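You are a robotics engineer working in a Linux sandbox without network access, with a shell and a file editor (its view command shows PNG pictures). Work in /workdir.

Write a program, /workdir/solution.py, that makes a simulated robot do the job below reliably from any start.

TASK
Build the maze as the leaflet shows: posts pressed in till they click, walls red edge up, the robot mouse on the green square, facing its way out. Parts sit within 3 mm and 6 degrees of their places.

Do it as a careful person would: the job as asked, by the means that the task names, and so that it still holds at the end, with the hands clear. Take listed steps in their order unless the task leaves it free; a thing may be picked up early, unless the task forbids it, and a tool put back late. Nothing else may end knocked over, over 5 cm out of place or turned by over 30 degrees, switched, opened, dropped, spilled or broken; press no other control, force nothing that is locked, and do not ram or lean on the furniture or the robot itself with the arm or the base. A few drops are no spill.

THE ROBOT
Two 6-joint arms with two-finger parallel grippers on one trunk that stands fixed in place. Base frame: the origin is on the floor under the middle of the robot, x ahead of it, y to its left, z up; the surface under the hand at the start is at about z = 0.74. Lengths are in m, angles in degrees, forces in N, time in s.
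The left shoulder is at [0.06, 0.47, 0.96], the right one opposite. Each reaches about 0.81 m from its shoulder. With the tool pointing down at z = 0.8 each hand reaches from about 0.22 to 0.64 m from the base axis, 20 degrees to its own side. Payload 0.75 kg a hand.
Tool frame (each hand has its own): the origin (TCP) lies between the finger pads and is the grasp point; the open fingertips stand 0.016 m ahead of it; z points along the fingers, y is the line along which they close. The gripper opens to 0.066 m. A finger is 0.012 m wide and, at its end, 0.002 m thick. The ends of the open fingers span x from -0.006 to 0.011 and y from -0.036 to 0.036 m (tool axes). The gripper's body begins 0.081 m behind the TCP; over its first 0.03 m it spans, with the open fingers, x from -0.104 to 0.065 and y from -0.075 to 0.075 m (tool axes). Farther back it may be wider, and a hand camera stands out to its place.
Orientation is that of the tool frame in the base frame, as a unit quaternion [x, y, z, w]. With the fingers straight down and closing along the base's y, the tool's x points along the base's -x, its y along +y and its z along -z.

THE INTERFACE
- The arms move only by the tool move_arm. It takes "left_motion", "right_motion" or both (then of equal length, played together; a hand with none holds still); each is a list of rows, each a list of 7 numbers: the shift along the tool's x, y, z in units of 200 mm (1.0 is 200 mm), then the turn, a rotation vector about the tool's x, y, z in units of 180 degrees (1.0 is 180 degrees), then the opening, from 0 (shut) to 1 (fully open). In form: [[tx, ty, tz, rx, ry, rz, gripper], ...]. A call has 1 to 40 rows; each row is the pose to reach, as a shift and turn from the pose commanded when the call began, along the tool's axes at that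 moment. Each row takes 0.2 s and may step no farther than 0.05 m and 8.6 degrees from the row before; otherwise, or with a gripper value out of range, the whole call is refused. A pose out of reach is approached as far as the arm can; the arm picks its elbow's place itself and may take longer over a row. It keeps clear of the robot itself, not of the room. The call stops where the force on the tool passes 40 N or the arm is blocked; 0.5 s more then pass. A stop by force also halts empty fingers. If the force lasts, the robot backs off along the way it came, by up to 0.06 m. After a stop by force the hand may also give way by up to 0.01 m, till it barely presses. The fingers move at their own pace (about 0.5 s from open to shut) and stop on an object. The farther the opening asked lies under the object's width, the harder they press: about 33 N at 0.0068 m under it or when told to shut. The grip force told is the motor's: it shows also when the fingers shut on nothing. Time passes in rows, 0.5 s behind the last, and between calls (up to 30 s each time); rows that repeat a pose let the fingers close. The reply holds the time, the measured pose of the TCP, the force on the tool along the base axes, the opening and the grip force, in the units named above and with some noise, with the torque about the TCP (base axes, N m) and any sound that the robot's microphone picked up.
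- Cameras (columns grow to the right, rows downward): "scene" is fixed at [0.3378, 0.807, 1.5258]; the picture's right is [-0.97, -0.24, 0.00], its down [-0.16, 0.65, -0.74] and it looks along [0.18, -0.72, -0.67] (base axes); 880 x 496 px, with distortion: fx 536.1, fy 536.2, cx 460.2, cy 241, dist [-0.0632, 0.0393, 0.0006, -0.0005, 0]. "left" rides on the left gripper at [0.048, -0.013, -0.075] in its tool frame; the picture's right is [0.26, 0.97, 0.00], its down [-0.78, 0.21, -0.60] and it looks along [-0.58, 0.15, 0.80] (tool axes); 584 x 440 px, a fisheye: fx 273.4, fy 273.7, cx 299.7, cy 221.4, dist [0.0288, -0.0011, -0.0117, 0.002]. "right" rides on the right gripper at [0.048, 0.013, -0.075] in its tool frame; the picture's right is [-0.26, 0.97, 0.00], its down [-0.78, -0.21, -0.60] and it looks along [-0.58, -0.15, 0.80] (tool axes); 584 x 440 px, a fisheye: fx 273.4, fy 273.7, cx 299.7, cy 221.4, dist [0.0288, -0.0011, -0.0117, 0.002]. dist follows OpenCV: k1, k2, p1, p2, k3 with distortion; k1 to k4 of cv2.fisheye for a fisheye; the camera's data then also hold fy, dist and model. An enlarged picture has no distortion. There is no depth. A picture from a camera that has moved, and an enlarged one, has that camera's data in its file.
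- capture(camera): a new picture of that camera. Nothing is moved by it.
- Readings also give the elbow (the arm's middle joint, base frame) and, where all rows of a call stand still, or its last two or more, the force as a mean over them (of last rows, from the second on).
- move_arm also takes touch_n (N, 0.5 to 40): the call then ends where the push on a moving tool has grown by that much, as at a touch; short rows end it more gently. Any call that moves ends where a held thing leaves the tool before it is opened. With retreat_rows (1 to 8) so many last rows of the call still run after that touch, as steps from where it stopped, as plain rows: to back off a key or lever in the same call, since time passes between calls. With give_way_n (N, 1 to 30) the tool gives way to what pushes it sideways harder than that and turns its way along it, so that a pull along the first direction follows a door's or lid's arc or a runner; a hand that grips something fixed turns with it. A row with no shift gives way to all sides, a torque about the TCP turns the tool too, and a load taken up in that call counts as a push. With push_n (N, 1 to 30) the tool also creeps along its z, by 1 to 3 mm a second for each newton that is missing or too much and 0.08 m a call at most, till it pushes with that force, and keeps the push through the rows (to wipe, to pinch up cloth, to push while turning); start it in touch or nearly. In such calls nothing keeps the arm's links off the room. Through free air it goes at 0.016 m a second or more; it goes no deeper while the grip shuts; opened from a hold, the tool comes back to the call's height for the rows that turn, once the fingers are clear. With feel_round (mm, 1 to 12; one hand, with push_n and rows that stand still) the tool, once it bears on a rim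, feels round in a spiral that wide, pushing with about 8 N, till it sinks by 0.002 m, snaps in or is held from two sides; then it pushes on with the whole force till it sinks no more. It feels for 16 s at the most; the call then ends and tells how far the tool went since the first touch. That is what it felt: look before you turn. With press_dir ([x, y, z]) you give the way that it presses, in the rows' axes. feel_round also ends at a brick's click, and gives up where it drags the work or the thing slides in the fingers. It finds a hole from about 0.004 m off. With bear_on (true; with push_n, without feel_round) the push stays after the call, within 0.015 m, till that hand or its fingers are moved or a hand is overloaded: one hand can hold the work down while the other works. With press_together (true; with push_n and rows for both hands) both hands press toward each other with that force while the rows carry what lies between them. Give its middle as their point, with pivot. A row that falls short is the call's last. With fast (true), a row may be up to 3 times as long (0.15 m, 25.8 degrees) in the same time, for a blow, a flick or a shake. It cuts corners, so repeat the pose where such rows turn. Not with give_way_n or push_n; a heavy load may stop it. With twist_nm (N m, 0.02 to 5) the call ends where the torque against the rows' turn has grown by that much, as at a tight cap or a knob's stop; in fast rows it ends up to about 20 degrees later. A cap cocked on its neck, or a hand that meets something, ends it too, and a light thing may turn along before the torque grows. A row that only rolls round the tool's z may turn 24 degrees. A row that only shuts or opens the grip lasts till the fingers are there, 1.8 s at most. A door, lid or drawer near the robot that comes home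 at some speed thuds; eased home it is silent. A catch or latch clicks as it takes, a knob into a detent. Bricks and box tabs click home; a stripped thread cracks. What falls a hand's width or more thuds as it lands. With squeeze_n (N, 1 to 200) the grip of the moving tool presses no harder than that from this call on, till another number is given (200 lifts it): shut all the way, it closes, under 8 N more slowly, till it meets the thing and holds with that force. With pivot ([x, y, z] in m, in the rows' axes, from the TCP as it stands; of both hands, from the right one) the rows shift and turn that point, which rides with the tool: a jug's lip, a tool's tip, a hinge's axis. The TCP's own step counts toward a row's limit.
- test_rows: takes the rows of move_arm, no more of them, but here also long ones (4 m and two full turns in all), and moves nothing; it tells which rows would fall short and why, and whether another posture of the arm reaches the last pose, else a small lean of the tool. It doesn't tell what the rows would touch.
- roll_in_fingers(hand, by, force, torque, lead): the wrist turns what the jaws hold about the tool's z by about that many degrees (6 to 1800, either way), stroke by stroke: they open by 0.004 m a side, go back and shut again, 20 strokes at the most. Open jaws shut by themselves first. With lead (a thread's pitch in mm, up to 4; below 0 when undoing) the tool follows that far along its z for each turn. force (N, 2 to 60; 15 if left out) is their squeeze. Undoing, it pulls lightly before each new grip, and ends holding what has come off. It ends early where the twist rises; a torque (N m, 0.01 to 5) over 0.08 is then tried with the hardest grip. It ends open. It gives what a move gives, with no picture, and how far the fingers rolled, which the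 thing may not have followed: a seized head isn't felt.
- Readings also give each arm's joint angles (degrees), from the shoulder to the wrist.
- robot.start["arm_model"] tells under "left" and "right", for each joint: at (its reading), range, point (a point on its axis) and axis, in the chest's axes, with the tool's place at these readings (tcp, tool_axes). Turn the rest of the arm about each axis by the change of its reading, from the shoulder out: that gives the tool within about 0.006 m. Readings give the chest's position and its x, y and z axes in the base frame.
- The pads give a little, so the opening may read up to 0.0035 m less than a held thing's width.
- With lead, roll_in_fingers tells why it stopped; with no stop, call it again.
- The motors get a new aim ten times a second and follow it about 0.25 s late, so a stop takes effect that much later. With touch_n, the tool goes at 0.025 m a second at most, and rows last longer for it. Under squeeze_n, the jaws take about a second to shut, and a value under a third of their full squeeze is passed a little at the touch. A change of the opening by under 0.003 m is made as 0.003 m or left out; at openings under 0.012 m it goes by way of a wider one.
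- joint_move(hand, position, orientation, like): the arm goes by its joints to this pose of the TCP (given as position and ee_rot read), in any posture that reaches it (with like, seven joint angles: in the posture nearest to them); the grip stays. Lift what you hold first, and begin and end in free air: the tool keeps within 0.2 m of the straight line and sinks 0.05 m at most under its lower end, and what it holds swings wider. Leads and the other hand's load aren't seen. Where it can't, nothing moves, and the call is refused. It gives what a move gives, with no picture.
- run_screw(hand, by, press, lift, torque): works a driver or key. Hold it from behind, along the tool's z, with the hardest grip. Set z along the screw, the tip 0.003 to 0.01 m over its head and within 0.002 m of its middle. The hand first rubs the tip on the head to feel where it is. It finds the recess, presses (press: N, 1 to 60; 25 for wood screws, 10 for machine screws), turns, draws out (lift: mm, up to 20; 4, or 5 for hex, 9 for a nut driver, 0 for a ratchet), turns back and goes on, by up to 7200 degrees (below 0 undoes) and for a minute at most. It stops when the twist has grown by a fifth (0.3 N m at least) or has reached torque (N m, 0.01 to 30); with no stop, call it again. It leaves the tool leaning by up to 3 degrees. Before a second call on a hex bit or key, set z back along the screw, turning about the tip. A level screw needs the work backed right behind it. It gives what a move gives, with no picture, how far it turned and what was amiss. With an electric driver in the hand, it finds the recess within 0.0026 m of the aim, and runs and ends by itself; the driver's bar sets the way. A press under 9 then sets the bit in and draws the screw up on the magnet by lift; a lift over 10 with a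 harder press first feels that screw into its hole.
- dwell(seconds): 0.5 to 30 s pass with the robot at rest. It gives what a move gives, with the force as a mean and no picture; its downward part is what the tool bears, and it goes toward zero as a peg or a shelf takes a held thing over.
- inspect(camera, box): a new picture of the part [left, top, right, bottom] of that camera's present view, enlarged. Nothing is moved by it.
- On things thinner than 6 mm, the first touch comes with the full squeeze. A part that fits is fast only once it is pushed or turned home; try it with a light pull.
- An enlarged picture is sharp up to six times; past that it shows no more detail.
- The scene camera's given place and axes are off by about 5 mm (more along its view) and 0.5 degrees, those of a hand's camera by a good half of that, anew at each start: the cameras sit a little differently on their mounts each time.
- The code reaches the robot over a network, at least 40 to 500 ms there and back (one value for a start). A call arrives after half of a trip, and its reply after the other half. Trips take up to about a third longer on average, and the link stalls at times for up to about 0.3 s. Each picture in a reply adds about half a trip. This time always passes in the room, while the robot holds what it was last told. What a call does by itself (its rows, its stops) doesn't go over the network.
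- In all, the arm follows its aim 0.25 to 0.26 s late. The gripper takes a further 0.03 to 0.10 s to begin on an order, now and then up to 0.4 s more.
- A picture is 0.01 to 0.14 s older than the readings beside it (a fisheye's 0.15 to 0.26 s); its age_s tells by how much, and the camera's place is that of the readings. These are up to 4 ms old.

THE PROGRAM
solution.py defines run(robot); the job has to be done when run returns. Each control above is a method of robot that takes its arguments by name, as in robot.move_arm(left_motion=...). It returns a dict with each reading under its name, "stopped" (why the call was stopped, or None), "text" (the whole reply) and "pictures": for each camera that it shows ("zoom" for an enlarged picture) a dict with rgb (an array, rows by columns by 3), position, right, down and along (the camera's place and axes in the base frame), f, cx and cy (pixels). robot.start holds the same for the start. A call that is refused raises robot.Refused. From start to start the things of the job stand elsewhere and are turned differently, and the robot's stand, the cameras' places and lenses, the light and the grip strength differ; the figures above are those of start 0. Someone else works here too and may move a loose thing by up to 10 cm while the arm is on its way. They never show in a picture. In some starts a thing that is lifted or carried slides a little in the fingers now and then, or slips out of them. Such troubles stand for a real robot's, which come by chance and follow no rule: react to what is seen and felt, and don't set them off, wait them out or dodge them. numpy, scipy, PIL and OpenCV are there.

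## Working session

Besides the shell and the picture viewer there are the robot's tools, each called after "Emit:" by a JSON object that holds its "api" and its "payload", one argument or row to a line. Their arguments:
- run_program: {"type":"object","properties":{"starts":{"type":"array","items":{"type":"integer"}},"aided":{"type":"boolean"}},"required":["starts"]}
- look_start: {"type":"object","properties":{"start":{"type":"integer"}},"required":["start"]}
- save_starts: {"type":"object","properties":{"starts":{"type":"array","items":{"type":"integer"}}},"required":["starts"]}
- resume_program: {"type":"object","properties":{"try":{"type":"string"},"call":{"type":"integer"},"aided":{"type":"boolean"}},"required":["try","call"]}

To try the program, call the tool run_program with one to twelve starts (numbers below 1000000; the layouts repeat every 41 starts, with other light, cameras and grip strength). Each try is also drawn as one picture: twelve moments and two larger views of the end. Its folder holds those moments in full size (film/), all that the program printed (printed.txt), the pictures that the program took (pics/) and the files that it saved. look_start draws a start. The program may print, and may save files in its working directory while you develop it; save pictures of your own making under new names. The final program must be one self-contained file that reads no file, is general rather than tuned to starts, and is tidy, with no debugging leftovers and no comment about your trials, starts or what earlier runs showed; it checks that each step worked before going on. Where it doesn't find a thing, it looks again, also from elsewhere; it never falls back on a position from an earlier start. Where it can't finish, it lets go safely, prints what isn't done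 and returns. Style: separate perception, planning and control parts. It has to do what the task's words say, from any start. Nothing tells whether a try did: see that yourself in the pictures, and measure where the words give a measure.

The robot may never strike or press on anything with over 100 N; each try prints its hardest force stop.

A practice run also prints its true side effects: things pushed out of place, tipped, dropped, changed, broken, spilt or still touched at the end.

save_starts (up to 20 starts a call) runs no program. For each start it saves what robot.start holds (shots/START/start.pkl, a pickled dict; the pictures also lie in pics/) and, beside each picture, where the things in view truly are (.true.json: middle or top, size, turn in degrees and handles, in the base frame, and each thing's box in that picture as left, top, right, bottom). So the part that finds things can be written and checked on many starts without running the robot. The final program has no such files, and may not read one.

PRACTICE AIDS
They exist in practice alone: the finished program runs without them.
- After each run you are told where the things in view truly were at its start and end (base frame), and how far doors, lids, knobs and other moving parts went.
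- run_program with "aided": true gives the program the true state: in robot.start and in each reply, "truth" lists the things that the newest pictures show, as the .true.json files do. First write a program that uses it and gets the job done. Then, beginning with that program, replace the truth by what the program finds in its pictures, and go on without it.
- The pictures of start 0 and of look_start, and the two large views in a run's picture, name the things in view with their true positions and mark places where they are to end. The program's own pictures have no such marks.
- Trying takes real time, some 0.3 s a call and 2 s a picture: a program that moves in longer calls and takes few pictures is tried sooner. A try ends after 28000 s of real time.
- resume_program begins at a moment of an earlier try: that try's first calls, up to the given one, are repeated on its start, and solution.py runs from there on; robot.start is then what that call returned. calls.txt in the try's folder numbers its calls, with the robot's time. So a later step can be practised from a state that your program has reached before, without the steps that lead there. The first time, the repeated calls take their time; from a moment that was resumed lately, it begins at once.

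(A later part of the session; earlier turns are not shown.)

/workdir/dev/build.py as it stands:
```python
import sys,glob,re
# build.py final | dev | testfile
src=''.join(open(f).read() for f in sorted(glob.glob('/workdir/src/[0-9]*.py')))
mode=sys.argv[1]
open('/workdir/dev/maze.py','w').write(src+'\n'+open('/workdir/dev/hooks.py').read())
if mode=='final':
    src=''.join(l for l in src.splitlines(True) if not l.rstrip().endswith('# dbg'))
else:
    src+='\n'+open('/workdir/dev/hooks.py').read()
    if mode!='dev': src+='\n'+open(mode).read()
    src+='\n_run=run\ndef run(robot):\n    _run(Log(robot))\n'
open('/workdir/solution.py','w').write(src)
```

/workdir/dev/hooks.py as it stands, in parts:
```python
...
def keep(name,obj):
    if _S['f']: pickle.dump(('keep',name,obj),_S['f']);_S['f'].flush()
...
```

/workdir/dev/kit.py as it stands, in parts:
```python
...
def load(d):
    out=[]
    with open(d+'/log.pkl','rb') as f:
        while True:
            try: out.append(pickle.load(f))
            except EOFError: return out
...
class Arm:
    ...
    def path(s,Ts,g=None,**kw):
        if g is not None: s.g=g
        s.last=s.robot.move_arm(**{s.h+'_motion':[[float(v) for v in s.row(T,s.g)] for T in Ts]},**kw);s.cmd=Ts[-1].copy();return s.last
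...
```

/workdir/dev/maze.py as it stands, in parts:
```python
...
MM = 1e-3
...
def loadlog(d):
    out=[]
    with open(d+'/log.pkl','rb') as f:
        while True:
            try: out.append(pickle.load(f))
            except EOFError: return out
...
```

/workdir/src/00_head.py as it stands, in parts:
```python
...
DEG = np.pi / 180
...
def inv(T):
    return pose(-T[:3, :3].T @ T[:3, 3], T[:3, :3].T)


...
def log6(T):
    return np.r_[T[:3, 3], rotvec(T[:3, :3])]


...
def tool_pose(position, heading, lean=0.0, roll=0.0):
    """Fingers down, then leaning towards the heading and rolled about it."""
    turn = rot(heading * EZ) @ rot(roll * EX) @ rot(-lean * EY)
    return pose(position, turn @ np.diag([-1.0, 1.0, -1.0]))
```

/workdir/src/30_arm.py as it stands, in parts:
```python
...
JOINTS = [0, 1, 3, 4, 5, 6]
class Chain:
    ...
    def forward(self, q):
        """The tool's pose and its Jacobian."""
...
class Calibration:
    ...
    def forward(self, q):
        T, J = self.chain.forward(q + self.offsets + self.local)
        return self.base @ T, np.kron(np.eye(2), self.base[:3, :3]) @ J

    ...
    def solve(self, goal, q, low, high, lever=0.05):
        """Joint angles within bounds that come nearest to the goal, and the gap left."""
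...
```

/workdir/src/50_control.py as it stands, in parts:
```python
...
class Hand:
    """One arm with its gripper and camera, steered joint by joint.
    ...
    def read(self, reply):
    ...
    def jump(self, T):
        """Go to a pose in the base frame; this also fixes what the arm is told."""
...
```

View /workdir/start0/pics/000_scene.png

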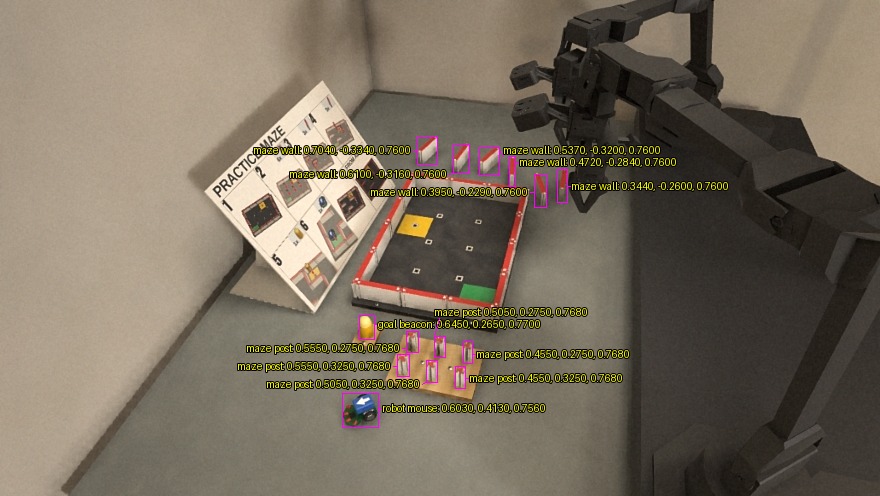

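```bash
cd /workdir && cat runs/009_start0/trace.txt | cut -c1-220 | head -90; cat start0/pics/000_scene.true.json 2>/dev/null | head -c 3000; ls start0/pics shots/0 shots/0/pics
```

```text
[5 p1] guess [ 0.54  0.01  0.75  0.    0.   -0.09] 617 974
[5 p1] guess [ 0.54  0.01  0.75  0.    0.   -0.09] 617 974
[5 p1] guess [ 0.54  0.01  0.75  0.    0.   -0.09] 617 974
[5 p1] guess [ 0.54  0.01  0.75  0.    0.   -0.09] 617 974
[5 p1] guess [ 0.54  0.01  0.75  0.    0.   -0.17] 617 974
[5 p1] guess [ 0.54  0.01  0.75  0.    0.   -0.17] 208 974
[5 p1] guess [ 0.54  0.01  0.75  0.    0.   -0.17] 617 974
[5 p1] guess [ 0.54  0.01  0.75  0.    0.   -0.17] 617 974
[5 p1] guess [0.55 0.02 0.75 0.   0.   0.09] 617 974
[5 p1] guess [0.55 0.02 0.75 0.   0.   0.09] 617 974
[5 p1] guess [0.55 0.02 0.75 0.   0.   0.09] 617 974
[5 p1] guess [0.55 0.02 0.75 0.   0.   0.09] 617 974
[8 p3] cal [ 0. -0.  0.] 1304 1841 [0.15 0.28 0.08] [-0.18  0.12  0.03] [-0.01 -0.   -0.    0.02 -0.01  0.  ] [ 0.16  0.15  0.35 -0.21  0.12  0.01]
[11 p5] cal [ 0. -0.  0.] 906 1436 [-0.14  0.31 -0.32] [0.09 0.28 0.  ] [-0.01  0.01  0.02  0.02  0.02 -0.  ] [-0.08  0.06  0.18  0.1  -0.11  0.32]
[14 p7] cal [ 0. -0. -0.] 1046 1539 [ 0.82 -0.04  0.97] [-0.15  0.11  0.02] [-0.02 -0.02 -0.02  0.01  0.   -0.  ] [ 0.01 -0.14  0.82  0.05 -0.18 -0.19]
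[17 p9] cal [ 0. -0. -0.] 951 1116 [0.35 0.84 0.2 ] [0.12 0.05 0.06] [-0.04 -0.01 -0.01 -0.02 -0.   -0.  ] [-0.13  0.02  0.21  0.23  0.24 -0.3 ]
[20 p11] cal [0. 0. 0.] 865 996 [-0.77 -0.25 -0.07] [ 0.06  0.24 -0.24] [ 0.06  0.01  0.03 -0.    0.07 -0.02] [-0.29 -0.04  0.35 -0.58 -0.4   0.48]
[23 p13] cal [ 0. -0.  0.] 771 860 [0.38 0.98 0.24] [0.13 0.04 0.17] [-0.03 -0.    0.03  0.    0.09 -0.02] [-0.02  0.38  0.39  0.1  -0.39  0.16]
[26 p15] cal [ 0. -0.  0.] 854 1342 [ 0.01  0.45 -0.05] [-0.19 -0.15 -0.06] [-0.04 -0.02 -0.02 -0.02 -0.02 -0.06] [ 0.06 -0.48  1.16 -0.22 -0.54  0.04]
[29 p17] cal [ 0. -0.  0.] 1135 1697 [-0.17 -0.55  0.43] [-0.09  0.05  0.01] [ 0.01 -0.03 -0.04  0.04 -0.01 -0.01] [-0.06 -0.07 -0.04 -0.35  0.19 -0.15]
[32 p19] cal [ 0. -0.  0.] 1116 1484 [ 0.03  0.27 -0.48] [ 0.18  0.01 -0.  ] [-0.01  0.    0.   -0.04  0.02 -0.  ] [-0.1  -0.2   0.11  0.01  0.42  0.17]
[32 p19] calib [ 0.01  0.29 -0.02  0.4  -3.37  0.9 ] [-0.   -0.93 -0.5 ] [-0.16  0.2   0.14] [569.3   -3.27 750.43] [-0.28  0.26 -0.06]
[32 p19] goal [38.63 44.25 65.82  2.97 53.24 -9.  ] [ 0. -0. -0.] [ 0.  0. -0.]
[33 p19] settle left 0 [-1.67 -0.83 -1.61] [ 0.29 -0.   -0.16] [ 0.   -0.32 -1.5   0.01  0.27 -0.04]
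[34 p19] settle left 1 [-0.73 -0.53  2.04] [-0.01  0.01 -0.08] [ 0.33 -0.43 -0.34 -0.33 -0.17  0.27]
[35 p19] settle left 2 [ 3.01 -2.27  3.76] [-1.06 -0.72 -0.08] [ 0.16 -2.19 -0.35  0.26 -0.59 -0.25]
[36 p19] settle left 3 [-4.37  3.1  -5.96] [ 1.    0.65 -0.11] [-0.12 -2.15 -0.87 -0.21 -0.4   0.03]
[37 p19] settle left 4 [-2.88 -0.97 -2.87] [ 0.03  0.57 -0.21] [ 0.26 -1.98 -0.36  0.12 -0.1  -0.02]
[38 p19] settle left 5 [ 0.74 -0.53  0.78] [ 0.03 -0.4  -0.08] [ 0.31 -0.51 -0.4  -0.09 -0.37 -0.07]
[39 p19] settle left 6 [-1.64  0.66 -1.57] [0.18 0.63 0.29] [ 0.3  -2.02 -0.45 -0.06  0.    0.1 ]
[40 p19] settle left 7 [ 0.48 -0.24  0.79] [-0.3  -0.1   0.27] [ 0.26 -0.65 -0.73  0.23 -0.19  0.26]
[41 p19] settle left 8 [0.47 1.21 0.15] [ 0.25 -0.24 -0.3 ] [-0.16 -2.1  -0.25 -0.06 -0.42 -0.05]
[42 p19] settle left 9 [-0.82  0.68 -0.52] [0.17 0.31 0.29] [-0.13 -2.06 -0.3  -0.29 -0.07  0.17]
[43 p19] settle left 10 [ 0.75 -1.33  1.29] [-0.44 -0.04 -0.18] [ 0.22 -0.63 -0.51  0.23 -0.03 -0.16]
[43 p19] leads [-0.13 -2.06 -0.73  0.23 -0.23 -0.36] [ 0.22 -0.63 -0.3   0.43 -0.03 -0.16]
[43 p19] goal [ 39.25  62.82  38.7    7.54  37.02 -11.37] [ 0. -0.  0.] [ 0.  0. -0.]
[44 p19] settle left 0 [ 1.52 -2.85  1.19] [-0.18 -0.55  0.02] [ 0.33 -0.14 -1.96 -0.12 -0.16  0.12]
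[45 p19] settle left 1 [ 1.8  -1.83  3.41] [-0.31 -0.66  0.14] [ 0.29 -0.61 -1.11 -0.15 -0.3   0.19]
[46 p19] settle left 2 [-0.02  0.29  1.21] [-0.13  0.03  0.  ] [ 0.22 -0.87 -0.74  0.18 -0.52 -0.05]
[47 p19] settle left 3 [0.27 0.91 0.72] [ 0.16 -0.01  0.1 ] [-0.15 -2.17 -0.24  0.1  -0.39 -0.13]
[48 p19] settle left 4 [ 0.5  -0.03  2.03] [ 0.04 -0.04  0.02] [-0.16 -2.15 -0.63 -0.2   0.16  0.15]
[49 p19] settle left 5 [ 1.67 -0.92  3.81] [-0.44 -0.62  0.06] [-0.17 -2.32 -0.8  -0.2  -0.46  0.12]
[50 p19] settle left 6 [-0.58  0.34 -0.79] [ 0.1   0.06 -0.05] [-0.15 -2.4  -0.47 -0.15 -0.65  0.05]
[51 p19] settle left 7 [-0.7   0.12 -0.74] [ 0.25  0.33 -0.06] [-0.14 -2.24 -0.66 -0.21 -0.03  0.19]
[52 p19] settle left 8 [-0.36 -0.21 -0.12] [-0.    0.34  0.01] [ 0.2  -0.74 -1.19  0.    0.55  0.17]
[53 p19] settle left 9 [ 1.03 -0.37  1.48] [-0.36 -0.39  0.11] [-0.18 -0.91 -0.86  0.13 -0.2   0.12]
[54 p19] settle left 10 [-0.31  0.11 -0.3 ] [ 0.14 -0.06 -0.14] [-0.17 -2.26 -0.57  0.1  -0.29 -0.06]
[54 p19] leads [-0.17 -2.26 -0.86 -0.2  -0.29 -0.13] [ 0.2  -0.91 -0.57  0.1  -0.09  0.12]
[54 p19] goal [ 39.25  63.24  38.83   7.65  36.47 -11.5 ] [ 0. -0.  0.] [ 0.  0. -0.]
[54 p19] settle left 0 [-0.31  0.11 -5.3 ] [ 0.14 -0.06 -0.14] [-0.17 -2.26 -0.57  0.1  -0.29 -0.06]
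[55 p19] settle left 1 [ 0.24  0.42 -2.91] [0.22 0.25 0.2 ] [ 0.21 -0.54 -1.12 -0.28  0.17  0.4 ]
[56 p19] settle left 2 [ 0.97 -1.22  1.57] [-0.15 -0.42 -0.25] [ 0.21 -0.47 -1.65 -0.28  0.17  0.11]
[57 p19] settle left 3 [0.04 0.31 0.54] [ 0.   -0.1   0.01] [ 0.2  -0.67 -1.29 -0.17 -0.18 -0.02]
[58 p19] settle left 4 [-2.32  0.84 -3.87] [0.07 0.7  0.06] [ 0.2  -2.38 -0.34  0.1  -0.21 -0.08]
[59 p19] settle left 5 [-0.85  1.37 -2.74] [ 0.48  0.13 -0.15] [ 0.18 -2.4  -0.08  0.04 -0.15 -0.2 ]
[60 p19] settle left 6 [ 0.2  -0.08 -0.96] [-0.19 -0.11  0.06] [-0.17 -2.39  0.12  0.01 -0.33 -0.04]
[61 p19] settle left 7 [-0.25  0.35 -1.77] [-0.02  0.01  0.01] [-0.18 -2.41  0.45  0.29 -0.81 -0.09]
[62 p19] settle left 8 [-0.21 -0.06 -0.79] [ 0.11  0.01 -0.09] [-0.16 -2.3   0.32  0.25 -0.68 -0.07]
[63 p19] settle left 9 [-0.58  1.06 -1.72] [ 0.53  0.01 -0.19] [ 0.21 -0.71 -1.08 -0.06 -0.17 -0.11]
[64 p19] settle left 10 [ 2.21 -0.93  4.2 ] [-0.07 -0.49 -0.02] [ 0.19 -2.09 -0.76 -0.31  0.21  0.14]
[64 p19] leads [-0.16 -2.09 -1.08 -0.31 -0.68  0.14] [ 0.21 -0.71 -0.76  0.25  0.21  0.34]
[64 p19] goal [ 38.98  63.36  38.59   7.97  36.62 -11.96] [ 0. -0.  0.] [ 0.  0. -0.]
[64 p19] settle left 0 [4.21 1.07 4.2 ] [-0.07 -0.49 -0.02] [ 0.19 -2.09 -0.76 -0.31  0.21  0.14]
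[65 p19] settle left 1 [ 2.55 -0.15  3.29] [-0.31 -0.28  0.18] [-0.23 -0.58 -1.67 -0.36  0.32  0.35]
[66 p19] settle left 2 [-0.06  0.41 -0.72] [0.02 0.15 0.1 ] [-0.23 -0.59 -1.48 -0.34  0.34  0.64]
[67 p19] settle left 3 [ 0.89 -0.72  1.47] [-0.26 -0.41 -0.06] [-0.22 -0.63 -0.75 -0.25 -0.12  0.43]
[68 p19] settle left 4 [-2.11  0.56 -2.78] [ 0.48  0.34 -0.36] [-0.18 -2.17 -0.32  0.4  -0.33 -0.2 ]
[69 p19] settle left 5 [-0.18 -0.11  0.29] [ 0.19  0.05 -0.18] [ 0.21 -2.07 -0.71  0.37  0.24 -0.29]
[70 p19] settle left 6 [ 0.25  1.72 -3.16] [ 0.26 -0.15  0.24] [ 0.19 -0.74 -0.67 -0.17 -0.5   0.09]
[71 p19] settle left 7 [-2.28  0.8  -3.78] [ 0.49  0.42 -0.04] [-0.12 -2.15  0.01 -0.48 -0.47  0.52]
[72 p19] settle left 8 [-1.73 -1.71 -0.53] [-0.06  0.23 -0.52] [ 0.25 -2.03 -0.27  0.37 -0.03 -0.35]
[73 p19] settle left 9 [1.11 0.69 0.63] [ 0.05 -0.01  0.28] [ 0.19 -0.65 -0.98 -0.01  0.14  0.13]
[74 p19] settle left 10 [ 0.87 -0.7   2.46] [-0.43 -0.25  0.03] [-0.15 -0.8  -0.91  0.19 -0.23  0.06]
[74 p19] leads [-0.15 -2.03 -0.91  0.19 -0.47 -0.14] [ 0.19 -0.8  -0.27  0.39 -0.23  0.06]
[74 p19] goal [ 23.05  69.    33.36  60.24  65.2  -89.77] [ 0.5  -0.21 -0.12] [ 0.05  1.19 -1.9 ]
[75 p19] settle left 0 [-3.2  -1.58 -2.99] [ 0.01  0.67 -0.73] [ 0.01 -0.27 -1.62  0.3   0.67  0.25]
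[76 p19] settle left 1 [-2.37 -1.48 -1.32] [-0.07  0.57 -0.27] [ 0.31 -0.76 -0.82  0.32 -0.05  0.26]
[77 p19] settle left 2 [-0.64 -0.61 -0.81] [ 0.21 -0.12 -0.25] [ 0.37 -0.65 -1.07  0.21  0.01  0.23]
[78 p19] settle left 3 [-0.28 -0.37 -0.14] [ 0.16 -0.22 -0.02] [ 0.43 -0.88 -0.67 -0.04 -0.26 -0.01]
[79 p19] settle left 4 [0.01 0.78 0.54] [-0.27  0.18 -0.13] [ 0.27 -1.88 -0.52  0.26 -0.06 -0.16]
[80 p19] settle left 5 [ 0.02  0.77 -0.24] [-0.01  0.4   0.09] [-0.21 -0.8  -0.84  0.38  0.31  0.3 ]
[81 p19] settle left 6 [ 1.21  0.67 -0.31] [ 0.06 -0.14  0.33] [-0.24 -0.92 -0.58  0.39 -0.12  0.09]
[82 p19] settle left 7 [-1.94 -0.5  -0.62] [-0.03  0.06 -0.54] [-0.19 -1.82 -0.37  0.51  0.17 -0.19]
[83 p19] settle left 8 [ 0.92 -0.11  0.74] [ 0.07 -0.23  0.1 ] [ 0.28 -0.89 -0.64  0.17  0.17  0.02]
[84 p19] settle left 9 [ 0.31 -0.33  1.31] [-0.04 -0.03 -0.03] [ 0.29 -0.83 -1.17 -0.09  0.14  0.16]
[85 p19] settle left 10 [ 0.37 -0.32  1.61] [-0.16  0.02 -0.02] [ 0.26 -0.75 -1.5  -0.03  0.51  0.4 ]
[85 p19] leads [-0.19 -1.82 -1.5  -0.03  0.14  0.02] [ 0.29 -0.75 -0.64  0.17  0.51  0.4 ]
[89 p20] guess [0.56 0.   0.75 0.   0.   0.09] 595 974
[89 p20] guess [0.56 0.   0.75 0.   0.   0.09] 595 974
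[89 p20] guess [0.56 0.   0.75 0.   0.   0.09] 596 974
shots/0:
pics
start.pkl

shots/0/pics:
000_left.json
000_left.png
000_left.true.json
000_right.json
000_right.png
000_right.true.json
000_scene.json
000_scene.png
000_scene.true.json

start0/pics:
000_left.json
000_left.png
000_right.json
000_right.png
000_scene.json
000_scene.png
```

```bash
cd /workdir && ls runs/008_start0 runs/007_start0 && cat runs/008_start0/calls.txt | cut -c1-200 | head -8; wc -l runs/00[789]*/calls.txt; cat dev/t7.py dev/t6.py; python3 - <<'E'
import pickle
f=open('runs/009_start0/log.pkl','rb')
for i in range(36):
    r=pickle.load(f)
    if i in(34,):
        print(r[0],r[1]); print(r[2])
E
```

```text
runs/007_start0:
calls.txt
film
film.png
log.pkl
pics
printed.txt
solution.py

runs/008_start0:
calls.txt
film
film.png
log.pkl
pics
printed.txt
solution.py
1 2.8 s move_arm
2 4.7 s joint_move
3 6.3 s dwell
4 7.0 s move_arm
5 7.8 s move_arm
6 8.6 s move_arm
7 9.3 s move_arm
8 10.1 s move_arm
  340 runs/007_start0/calls.txt
  340 runs/007_start2/calls.txt
   55 runs/008_start0/calls.txt
  170 runs/009_start0/calls.txt
  905 total
from kit import *
import sys
np.set_printoptions(suppress=True,precision=2,linewidth=170)
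L=load(sys.argv[1]);k=Kin(L[0][2]['arm_model']['left'])
for i,(n,kw,r) in enumerate(L):
    if n=='note':
        r=L[i-1][2];T=read(r,'left');q=k.ik(T,qread(r,'left'));qc=k.ik(kw['cmd'],q)
        print(kw['tag'],r['clock'],((T[:3,3]-[.58,.03,.87])*1000).round(1),((T[:3,3]-kw['cmd'][:3,3])*1000).round(1),np.degrees(qc-qread(r,'left')).round(1))
from t2 import *
out=pickle.load(open('cal.pkl','rb'));B=T_(p=[0.565,0,0.752])
np.set_printoptions(suppress=True,precision=2,linewidth=170)
for st in (0,2):
 for h in('left','right'):
  O=[o for o in out if o['st']==st and o['h']==h]
  k=Kin(O[0]['model']);C=ex(np.mean([lg(inv(read(o['mv'],h))@o['v'].T) for o in O],0))
  Z=[(a,b) for a,b in zip(O,O[1:]) if b['nm']=='inspect' and len(b['o'][1])>150]
  print(st,h,'fish vs zoom',np.array([lg(a['o'][0]@inv(b['o'][0])) for a,b in Z]).mean(0)*1000,np.array([lg(a['o'][0]@inv(b['o'][0])) for a,b in Z]).std(0)*1000)
  O=[o for o in O if o['nm']=='capture' and len(o['o'][1])>190]
  Q=np.array([k.ik(o['v'].T@inv(C),qread(o['mv'],h)) for o in O]);M=[B@inv(o['o'][0]) for o in O]
  QC=np.array([o['note']['qc'] if 'qc' in o['note'] else k.ik(o['note']['cmd'],q) for o,q in zip(O,Q)])
  big=np.array(['cmd' in o['note'] for o in O])
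  def grav(q):
      T,J=k.fk(q,True);P=T[:3,3];W=P-0.2*T[:3,2];g=np.array([0,0,-1.]);t=np.zeros(6)
      for j in (3,4,5): t[j]=(J[:3,j]+np.cross(J[3:,j],-0.11*T[:3,2]-0.015*T[:3,0]))@g/0.09
      for j in (1,2): t[j]=(J[:3,j]+np.cross(J[3:,j],-0.2*T[:3,2]))@g/0.4
      return t
  G=np.array([grav(q) for q in Q])
  def res(x,mode,sel):
      r=[]
      for q,m,g in zip(Q[sel],np.array(M)[sel],G[sel]):
          dq=x[12:18].copy()
          if mode>0: dq+=x[18:24]*g
          if mode>1: dq+=x[24:30]*(q-Q.mean(0))
          F=ex(x[:6])@k.fk(q+dq)
          r.append(lg(inv(F)@m@inv(C@ex(x[6:12])))*[1,1,1,.2,.2,.2])
      return np.r_[np.ravel(r)*1000,x[:3]/0.005,x[3:6]/0.002,x[6:9]/0.003,x[9:12]/0.005,x[12:]/0.05]
  for mode in (0,1,2):
    s=least_squares(res,np.zeros(30),args=(mode,big));R=s.fun[:6*big.sum()].reshape(-1,6)
    print(' mode',mode,'rms',R.std(0)*[1,1,1,.287,.287,.287],'B',s.x[:3]*1000,np.degrees(s.x[3:6]),'X',s.x[6:9]*1000,np.degrees(s.x[9:12]));print('    ',np.degrees(s.x[12:18]),np.degrees(s.x[18:24]),s.x[24:])
  if st==0:
    x=s.x
    for q,m,qc in list(zip(Q[~big],np.array(M)[~big],QC[~big]))[::2]:
        qt=k.ik(inv(ex(x[:6]))@m@inv(C@ex(x[6:12])),q);print('     ',np.degrees(qt-q),np.degrees(qc-q))
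move_arm {'left_motion': [[0.008530777293905834, -0.004710130673790114, 0.009113060185782507, -0.0004044027617604573, 0.0011920525968394768, 0.0004031790299968922, 1.0], [0.017114208218794724, -0.009414555585106066, 0.018168568047013944, -0.000808878969053398, 0.002381195419860619, 0.0008143927485234774, 1.0], [0.025749937317490756, -0.0141129226214598, 0.027166291703721313, -0.0012133709535706025, 0.0035674233456385747, 0.001233605044071322, 1.0], [0.03443760798924944, -0.0188048814953512, 0.03610600262866748, -0.00161782120322742, 0.004750731755983743, 0.0016607794999830136, 1.0], [0.03443760798924944, -0.0188048814953512, 0.03610600262866748, -0.00161782120322742, 0.004750731755983743, 0.0016607794999830136, 1.0], [0.03443760798924944, -0.0188048814953512, 0.03610600262866748, -0.00161782120322742, 0.004750731755983743, 0.0016607794999830136, 1.0]]}
{'stopped': None, 'text': "clock: 36.4\nleft_position: [0.5176, 0.0948, 0.8374]\nleft_ee_rot: [0.387, 0.91, -0.059, 0.135]\nleft_force: [3.1, -1.1, 3.5]\nleft_mean force: [2.7, -1.26, 2.84]\nleft_wrist_torque: [0.02, 0.16, -0.04]\nleft_grip_width: 0.066\nleft_finger_force: 0.0\nleft_joint angles: [38.5, 44.5, 0.0, 65.8, 3.0, 53.0, -9.0]\nleft_elbow: [0.258, 0.3129, 1.132]\nright_position: [0.358, -0.2705, 0.9818]\nright_ee_rot: [-0.299, 0.951, 0.023, 0.072]\nright_force: [1.9, 1.4, -0.4]\nright_mean force: [1.69, 1.57, -0.33]\nright_wrist_torque: [-0.01, -0.01, -0.07]\nright_grip_width: 0.066\nright_finger_force: 0.0\nright_joint angles: [33.7, -3.6, 0.0, 109.8, 0.2, 65.2, -1.3]\nright_elbow: [0.0939, -0.447, 1.2629]\nleft joints allow a turn about the tool's z of: [160.0, -180.0]\nchest position: [0.0001, -0.0001, 0.9601]\nchest axes: [[1.0, 0.0, 0.0], [0.0, 1.0, 0.0], [0.0, 0.0, 1.0]]", 'clock': 36.4, 'left_position': [0.5176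, 0.0948, 0.8374], 'left_ee_rot': [0.387, 0.91, -0.059, 0.135], 'left_force': [3.1, -1.1, 3.5], 'left_mean force': [2.7, -1.26, 2.84], 'left_wrist_torque': [0.02, 0.16, -0.04], 'left_grip_width': 0.066, 'left_finger_force': 0.0, 'left_joint angles': [38.5, 44.5, 0.0, 65.8, 3.0, 53.0, -9.0], 'left_elbow': [0.258, 0.3129, 1.132], 'right_position': [0.358, -0.2705, 0.9818], 'right_ee_rot': [-0.299, 0.951, 0.023, 0.072], 'right_force': [1.9, 1.4, -0.4], 'right_mean force': [1.69, 1.57, -0.33], 'right_wrist_torque': [-0.01, -0.01, -0.07], 'right_grip_width': 0.066, 'right_finger_force': 0.0, 'right_joint angles': [33.7, -3.6, 0.0, 109.8, 0.2, 65.2, -1.3], 'right_elbow': [0.0939, -0.447, 1.2629], "left joints allow a turn about the tool's z of": [160.0, -180.0], 'chest position': [0.0001, -0.0001, 0.9601], 'chest axes': [[1.0, 0.0, 0.0], [0.0, 1.0, 0.0], [0.0, 0.0, 1.0]], 'truth': [{'name': 'maze wall', 'centre': [0.344, -0.26, 0.76], 'size': [0.082, 0.012, 0.04], 'yaw': -89.0, 'tilt': 0, 'foot_top_z': [0.74, 0.78]}, {'name': 'maze wall', 'centre': [0.395, -0.229, 0.76], 'size': [0.082, 0.012, 0.04], 'yaw': -70.0, 'tilt': 0, 'foot_top_z': [0.74, 0.78]}, {'name': 'maze wall', 'centre': [0.472, -0.284, 0.76], 'size': [0.082, 0.012, 0.04], 'yaw': -82.0, 'tilt': 0, 'foot_top_z': [0.74, 0.78]}, {'name': 'maze wall', 'centre': [0.537, -0.32, 0.76], 'size': [0.082, 0.012, 0.04], 'yaw': -111.0, 'tilt': 0, 'foot_top_z': [0.74, 0.78]}, {'name': 'maze wall', 'centre': [0.61, -0.316, 0.76], 'size': [0.082, 0.012, 0.04], 'yaw': -99.0, 'tilt': 0, 'foot_top_z': [0.74, 0.78]}, {'name': 'maze wall', 'centre': [0.704, -0.334, 0.76], 'size': [0.082, 0.012, 0.04], 'yaw': -105.0, 'tilt': 0, 'foot_top_z': [0.74, 0.78]}, {'name': 'goal beacon', 'centre': [0.645, 0.265, 0.77], 'size': [0.024, 0.024,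 0.055], 'yaw': 90.0, 'tilt': 0, 'foot_top_z': [0.743, 0.798]}, {'name': 'robot mouse', 'centre': [0.603, 0.413, 0.756], 'size': [0.041, 0.053, 0.032], 'yaw': -50.0, 'tilt': 0, 'foot_top_z': [0.74, 0.772]}, {'name': 'maze post', 'centre': [0.455, 0.325, 0.768], 'size': [0.014, 0.014, 0.049], 'yaw': -90.0, 'tilt': 0, 'foot_top_z': [0.743, 0.792]}, {'name': 'maze post', 'centre': [0.505, 0.325, 0.768], 'size': [0.014, 0.014, 0.049], 'yaw': -90.0, 'tilt': 0, 'foot_top_z': [0.743, 0.792]}, {'name': 'maze post', 'centre': [0.555, 0.325, 0.768], 'size': [0.014, 0.014, 0.049], 'yaw': -90.0, 'tilt': 0, 'foot_top_z': [0.743, 0.792]}, {'name': 'maze post', 'centre': [0.455, 0.275, 0.768], 'size': [0.014, 0.014, 0.049], 'yaw': -90.0, 'tilt': 0, 'foot_top_z': [0.743, 0.792]}, {'name': 'maze post', 'centre': [0.505, 0.275, 0.768], 'size': [0.014, 0.014, 0.049], 'yaw': -90.0, 'tilt': 0, 'foot_top_z': [0.743, 0.792]}, {'name': 'maze post', 'centre': [0.555, 0.275, 0.768], 'size': [0.014, 0.014, 0.049], 'yaw': -90.0, 'tilt': 0, 'foot_top_z': [0.743, 0.792]}, {'name': 'leaflet', 'centre': [0.85, 0.022, 0.873], 'size': [0.42, 0.193, 0.265], 'yaw': -93.0, 'tilt': 0, 'foot_top_z': [0.74, 1.005]}], 'pictures': {}}
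```

```bash
cd /workdir && cat > dev/e2.py <<'E'
def run(robot):
    h=Hand(robot,'left')
    T0=tool_pose((0.56,0.08,0.92),-40*DEG,30*DEG)
    h.jump(T0)
    rec=[]
    def go(tag,aim,n=1,rest=0):
        a0=h.aim.copy();t=time.time()
        rows=[]
        for k in range(n):
            T=h.chain.forward(a0+(aim-a0)*(k+1)/n)[0]
            rows.append(np.r_[log6(inv(h.command)@T)/np.repeat([0.2,np.pi],3),1.0].tolist())
        r=h.robot.move_arm(left_motion=rows+rows[-1:]*rest);h.read(r);h.command,h.aim=T,aim.copy()
        rec.append((tag,r['clock'],h.aim.copy(),h.q.copy(),np.array(r['left_joint angles'])[JOINTS],h.told.copy(),h.force,time.time()-t))
    for k in range(4): go('rest',h.aim)
    for j,st in((0,0.06),(4,0.1),(1,0.2),(2,0.2)):
        for s,n in((1,10),(-1,20),(1,12)):
            for k in range(n): go(f'j{j}',h.aim+np.eye(6)[j]*s*st*DEG)
    for pace in(0.3,0.6,1.2,2.5):
        J=h.chain.forward(h.aim)[1];d=np.linalg.solve(J,[0,0,1e-3,0,0,0])
        go('up',h.aim+d*45,15)
        J=h.chain.forward(h.aim)[1];d=np.linalg.solve(J,[0,0,1e-3,0,0,0])
        go('band',h.aim-d*15,10)
        for k in range(6): go(f'p{pace}',h.aim-d*5,int(round(5/pace)))
    keep('rec',rec)
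E
python3 dev/build.py dev/e2.py
```

```text
(no output)
```

Emit:
{"api": "run_program", "payload": {
  "starts": [0],
  "aided": true
}}

```text
start 0: the program ran to its end; ended at 211 s after 205 calls; force stops 0; side effects: none; picture: runs/010_start0/film.png
truly, at the start (base frame, m): maze wall middle [0.344, -0.26, 0.76], turned -89.0 degrees; maze wall middle [0.395, -0.229, 0.76], turned -70.0 degrees; maze wall middle [0.472, -0.284, 0.76], turned -82.0 degrees; maze wall middle [0.537, -0.32, 0.76], turned -111.0 degrees; maze wall middle [0.61, -0.316, 0.76], turned -99.0 degrees; maze wall middle [0.704, -0.334, 0.76], turned -105.0 degrees; goal beacon middle [0.645, 0.265, 0.77], turned 90.0 degrees; robot mouse middle [0.603, 0.413, 0.756], turned -50.0 degrees; maze post middle [0.455, 0.325, 0.768], turned -90.0 degrees; maze post middle [0.505, 0.325, 0.768], turned -90.0 degrees; maze post middle [0.555, 0.325, 0.768], turned -90.0 degrees; maze post middle [0.455, 0.275, 0.768], turned -90.0 degrees; maze post middle [0.505, 0.275, 0.768], turned -90.0 degrees; maze post middle [0.555, 0.275, 0.768], turned -90.0 degrees
truly, at the end (base frame, m): maze wall middle [0.344, -0.26, 0.76], turned -89.0 degrees; maze wall middle [0.395, -0.229, 0.76], turned -70.0 degrees; maze wall middle [0.472, -0.284, 0.76], turned -82.0 degrees; maze wall middle [0.537, -0.32, 0.76], turned -111.0 degrees; maze wall middle [0.61, -0.316, 0.76], turned -99.0 degrees; maze wall middle [0.704, -0.334, 0.76], turned -105.0 degrees; goal beacon middle [0.645, 0.265, 0.77], turned 90.0 degrees; robot mouse middle [0.603, 0.413, 0.756], turned -50.0 degrees; maze post middle [0.455, 0.325, 0.768], turned -90.0 degrees; maze post middle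 [0.505, 0.325, 0.768], turned -90.0 degrees; maze post middle [0.555, 0.325, 0.768], turned -90.0 degrees; maze post middle [0.455, 0.275, 0.768], turned -90.0 degrees; maze post middle [0.505, 0.275, 0.768], turned -90.0 degrees; maze post middle [0.555, 0.275, 0.768], turned -90.0 degrees; leaflet middle [0.85, 0.022, 0.873], turned -93.0 degrees
```

```bash
cd /workdir && python3 -c "import matplotlib; print(matplotlib.__version__)"; cat > dev/a2.py <<'E'
import sys;sys.path.insert(0,'/workdir/dev')
from maze import *
rec=[x[2] for x in loadlog('runs/010_start0') if x[0]=='keep'][0]
q0=rec[3][3]
for tag,t,aim,q,qr,T,f,dt in rec:
    if tag.startswith('j'):
        j=int(tag[1]);print(tag,f'{(aim[j]-q0[j])/DEG:6.2f} {(q[j]-q0[j])/DEG:6.2f} lead {(aim[j]-q[j])/DEG:5.2f}',end=' | ' if rec.index((tag,t,aim,q,qr,T,f,dt))%1 else '\n') if False else None
for j in (0,4,1,2):
    R=[r for r in rec if r[0]==f'j{j}']
    print('J',j,'aim',np.array([(r[2][j]-q0[j])/DEG for r in R]).round(2).tolist())
    print('    q  ',np.array([(r[3][j]-q0[j])/DEG for r in R]).round(2).tolist())
    print('  others range',np.ptp([r[3] for r in R],axis=0)/DEG)
for tag,t,aim,q,qr,T,f,dt in rec:
    if not tag.startswith('j'): print(tag,t,(aim-q)/DEG,(T[:3,3]-rec[3][5][:3,3])/MM,f,round(dt,2))
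E
python3 dev/a2.py
```

```text
J 0 aim [0.01, 0.07, 0.13, 0.19, 0.25, 0.31, 0.37, 0.43, 0.49, 0.55, 0.49, 0.43, 0.37, 0.31, 0.25, 0.19, 0.13, 0.07, 0.01, -0.05, -0.11, -0.17, -0.23, -0.29, -0.35, -0.41, -0.47, -0.53, -0.59, -0.65, -0.59, -0.53, -0.47, -0.41, -0.35, -0.29, -0.23, -0.17, -0.11, -0.05, 0.01, 0.07]
    q   [0.01, 0.02, 0.03, 0.02, 0.05, 0.05, 0.14, 0.18, 0.2, 0.28, 0.29, 0.29, 0.29, 0.3, 0.29, 0.29, 0.28, 0.24, 0.23, 0.24, 0.16, 0.05, 0.04, 0.02, -0.01, -0.11, -0.16, -0.32, -0.38, -0.42, -0.43, -0.42, -0.44, -0.44, -0.44, -0.43, -0.43, -0.42, -0.32, -0.17, -0.04, -0.02]
  others range [0.74 0.31 0.51 0.74 0.75 0.76]
J 4 aim [-0.32, -0.22, -0.12, -0.02, 0.08, 0.18, 0.28, 0.38, 0.48, 0.58, 0.48, 0.38, 0.28, 0.18, 0.08, -0.02, -0.12, -0.22, -0.32, -0.42, -0.52, -0.62, -0.72, -0.82, -0.92, -1.02, -1.12, -1.22, -1.32, -1.42, -1.32, -1.22, -1.12, -1.02, -0.92, -0.82, -0.72, -0.62, -0.52, -0.42, -0.32, -0.22]
    q   [0.01, -0.08, -0.11, -0.12, -0.1, 0.58, 0.59, 0.55, 0.51, 0.51, 0.5, 0.5, 0.5, 0.5, 0.5, 0.57, 0.17, 0.13, 0.16, 0.17, 0.41, -0.64, -0.65, -0.66, -0.69, -0.67, -0.53, -0.53, -1.01, -1.03, -1.04, -1.11, -1.37, -1.41, -0.55, -0.5, -0.5, -0.5, -0.56, -0.42, 0.0, -0.06]
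  others range [0.08 0.15 0.52 0.34 2.   0.4 ]
J 1 aim [-0.44, -0.24, -0.04, 0.16, 0.36, 0.56, 0.76, 0.96, 1.16, 1.36, 1.16, 0.96, 0.76, 0.56, 0.36, 0.16, -0.04, -0.24, -0.44, -0.64, -0.84, -1.04, -1.24, -1.44, -1.64, -1.84, -2.04, -2.24, -2.44, -2.64, -2.44, -2.24, -2.04, -1.84, -1.64, -1.44, -1.24, -1.04, -0.84, -0.64, -0.44, -0.24]
    q   [0.42, 0.46, 0.61, 0.67, 0.78, 1.15, 1.14, 1.36, 1.57, 1.93, 2.02, 2.0, 2.02, 2.03, 2.01, 2.0, 1.99, 1.82, 1.72, 1.59, 1.45, 1.17, 0.76, 0.51, 0.35, 0.28, -0.05, -0.34, -0.36, -0.47, -0.69, -0.68, -0.73, -0.76, -0.72, -0.72, -0.74, -0.58, -0.53, -0.46, -0.36, -0.08]
  others range [0.07 2.79 0.34 0.33 0.76 0.16]
J 2 aim [-0.73, -0.53, -0.33, -0.13, 0.07, 0.27, 0.47, 0.67, 0.87, 1.07, 0.87, 0.67, 0.47, 0.27, 0.07, -0.13, -0.33, -0.53, -0.73, -0.93, -1.13, -1.33, -1.53, -1.73, -1.93, -2.13, -2.33, -2.53, -2.73, -2.93, -2.73, -2.53, -2.33, -2.13, -1.93, -1.73, -1.53, -1.33, -1.13, -0.93, -0.73, -0.53]
    q   [-0.12, -0.12, 0.11, 0.04, 0.55, 0.64, 0.67, 1.2, 1.19, 1.28, 1.5, 1.35, 1.31, 0.68, 0.76, 0.78, 0.72, 0.74, 0.38, 0.16, -0.37, -0.69, -0.69, -0.73, -0.93, -1.13, -1.29, -1.55, -1.88, -1.98, -2.0, -1.95, -1.86, -1.82, -1.87, -1.39, -0.83, -0.92, -0.81, -0.8, -0.53, 0.33]
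  others range [0.05 0.62 3.49 0.38 1.18 0.17]
rest 2.4 [-0.05 -0.58 -1.06 -0.06 -0.39 -0.1 ] [-0.4  0.2 -0.2] [-12.    8.5  -1.1] 0.43
rest 3.2 [-0.05 -0.61 -1.   -0.06 -0.42 -0.11] [-0.3  0.1 -0.1] [-11.1   7.4  -0.3] 0.43
rest 3.9 [-0.05 -0.63 -0.95 -0.06 -0.42 -0.1 ] [-0.1  0.   0. ] [-10.8   8.1  -0.3] 0.4
rest 4.7 [-0.05 -0.64 -0.93 -0.06 -0.42 -0.1 ] [0. 0. 0.] [-10.7   8.2  -0.4] 0.44
up 138.7 [ 0.01 -1.76 -1.71 -0.02  0.11 -0.  ] [-4.9  3.1 21.2] [-0.6  0.6 -5.6] 2.26
band 141.3 [-0.02 -1.29 -0.15  0.1  -0.38 -0.08] [-1.8  0.8 21.1] [ 8.8 -5.5  1.5] 1.47
p0.3 145.3 [-0.02 -1.11 -0.53  0.09 -0.21 -0.06] [-2.9  1.5 15.7] [ 8.1 -4.2  1.6] 2.27
p0.3 149.2 [-0.02 -0.96 -0.58  0.01 -0.19 -0.13] [-3.3  1.6 12.1] [ 8.1 -6.   0.7] 2.29
p0.3 153.2 [-0.04 -0.81 -0.15  0.1  -0.42 -0.14] [-2.8  1.2 11.3] [ 4.  -2.1  1.6] 1.89
p0.3 157.2 [-0.03 -0.68 -0.67  0.09 -0.17 -0.09] [-4.2  2.4  4.7] [0.  0.3 0.7] 2.37
p0.3 161.2 [-0.02 -0.55 -0.27  0.09 -0.35 -0.14] [-3.6  2.2  3.6] [ 3.5 -1.9  2.6] 2.01
p0.3 165.2 [-0.03 -0.47 -0.27  0.09 -0.31 -0.15] [-4.   2.3 -0.3] [ 0.9 -0.5  3.3] 2.04
up 168.8 [-0.   -1.85 -1.25  0.04 -0.12  0.  ] [-8.1  5.8 23.7] [-0.9  0.6 -5.1] 2.35
band 171.4 [-0.02 -1.28 -0.42  0.01 -0.3  -0.06] [-6.6  4.3 20.2] [10.4 -7.3  1.9] 1.4
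p0.6 173.6 [-0.04 -1.11 -0.37  0.07 -0.31 -0.07] [-6.7  4.4 17.3] [ 9.  -6.3  1.5] 1.16
p0.6 175.7 [-0.01 -0.99 -0.1   0.02 -0.41 -0.1 ] [-6.2  4.2 15.4] [ 6.3 -4.9  2.6] 1.18
p0.6 177.9 [-0.02 -0.8  -0.24  0.03 -0.48 -0.12] [-7.2  4.8 11.4] [ 5.  -3.9  1.9] 1.51
p0.6 180.1 [-0.04 -0.64 -0.21  0.11 -0.34 -0.13] [-7.   4.8  8.7] [ 4.1 -3.9  3.3] 1.16
p0.6 182.2 [-0.03 -0.51 -0.31  0.09 -0.32 -0.12] [-7.6  5.3  4.5] [ 4.4 -2.8  1.8] 1.17
p0.6 184.4 [-0.02 -0.36 -0.33  0.04 -0.32 -0.11] [-8.1  5.7  1.1] [ 3.  -2.8  3.8] 1.18
up 188.0 [-0.02 -1.71 -1.43  0.02 -0.1   0.02] [-12.8   9.3  24.7] [ 0.  -0.8 -5.5] 2.04
band 190.6 [-0.01 -1.18 -0.05 -0.01 -0.55  0.03] [-9.9  7.1 24.1] [ 8.6 -6.4  1.5] 1.69
p1.2 191.9 [-0.   -1.01 -0.43 -0.06 -0.24 -0.04] [-10.6   7.6  18.9] [ 7.9 -6.3  1.8] 0.75
p1.2 193.3 [-0.01 -0.83 -0.41 -0.02 -0.26 -0.06] [-10.8   7.8  15.9] [ 6.1 -4.2  1.4] 0.78
p1.2 194.7 [-0.02 -0.64 -0.33  0.04 -0.32 -0.06] [-10.9   8.   13.5] [ 3.7 -2.8  2.6] 0.79
p1.2 196.0 [-0.03 -0.5  -0.26  0.03 -0.45 -0.07] [-11.4   8.2  10.3] [ 2.1 -2.5  2. ] 0.81
p1.2 197.4 [-0.01 -0.34 -0.39 -0.01 -0.35 -0.06] [-11.9   8.7   6.4] [ 0.2 -0.5  1.7] 0.76
p1.2 198.8 [-0.03 -0.26 -0.19  0.05 -0.36 -0.07] [-11.7   8.5   3.6] [ 2.1 -1.8  3.6] 0.95
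up 202.3 [ 0.02 -1.94 -1.31 -0.12 -0.    0.1 ] [-16.2  12.2  24. ] [ 0.4  0.8 -5. ] 2.53
band 204.9 [ 0.   -1.36 -0.34 -0.1  -0.32  0.06] [-14.3  10.6  21.3] [ 9.9 -7.8  0.6] 1.46
p2.5 206.0 [ 0.01 -1.18 -0.57 -0.07 -0.16  0.08] [-14.8  11.2  17. ] [ 9.4 -6.9  0.9] 0.7
p2.5 206.9 [ 0.01 -0.95 -0.4  -0.1  -0.2   0.01] [-14.6  11.   15.5] [ 7.5 -5.2  1.6] 0.63
p2.5 207.9 [ 0.   -0.84 -0.21 -0.07 -0.37 -0.01] [-14.7  11.   12.7] [ 5.4 -4.3  3.1] 0.58
p2.5 208.9 [ 0.   -0.64 -0.08 -0.01 -0.48 -0.01] [-14.7  11.2  10.7] [ 4.5 -3.2  2.8] 0.58
p2.5 209.8 [-0.04 -0.5   0.17 -0.   -0.52 -0.02] [-14.5  10.6   8.9] [ 0.3 -1.9  3.3] 0.56
p2.5 210.8 [-0.02 -0.46  0.05 -0.02 -0.45  0.02] [-15.1  11.3   3.7] [ 1.6 -2.1  3.2] 0.86Traceback (most recent call last):
  File "<string>", line 1, in <module>
    import matplotlib; print(matplotlib.__version__)
    ^^^^^^^^^^^^^^^^^
ModuleNotFoundError: No module named 'matplotlib'
```

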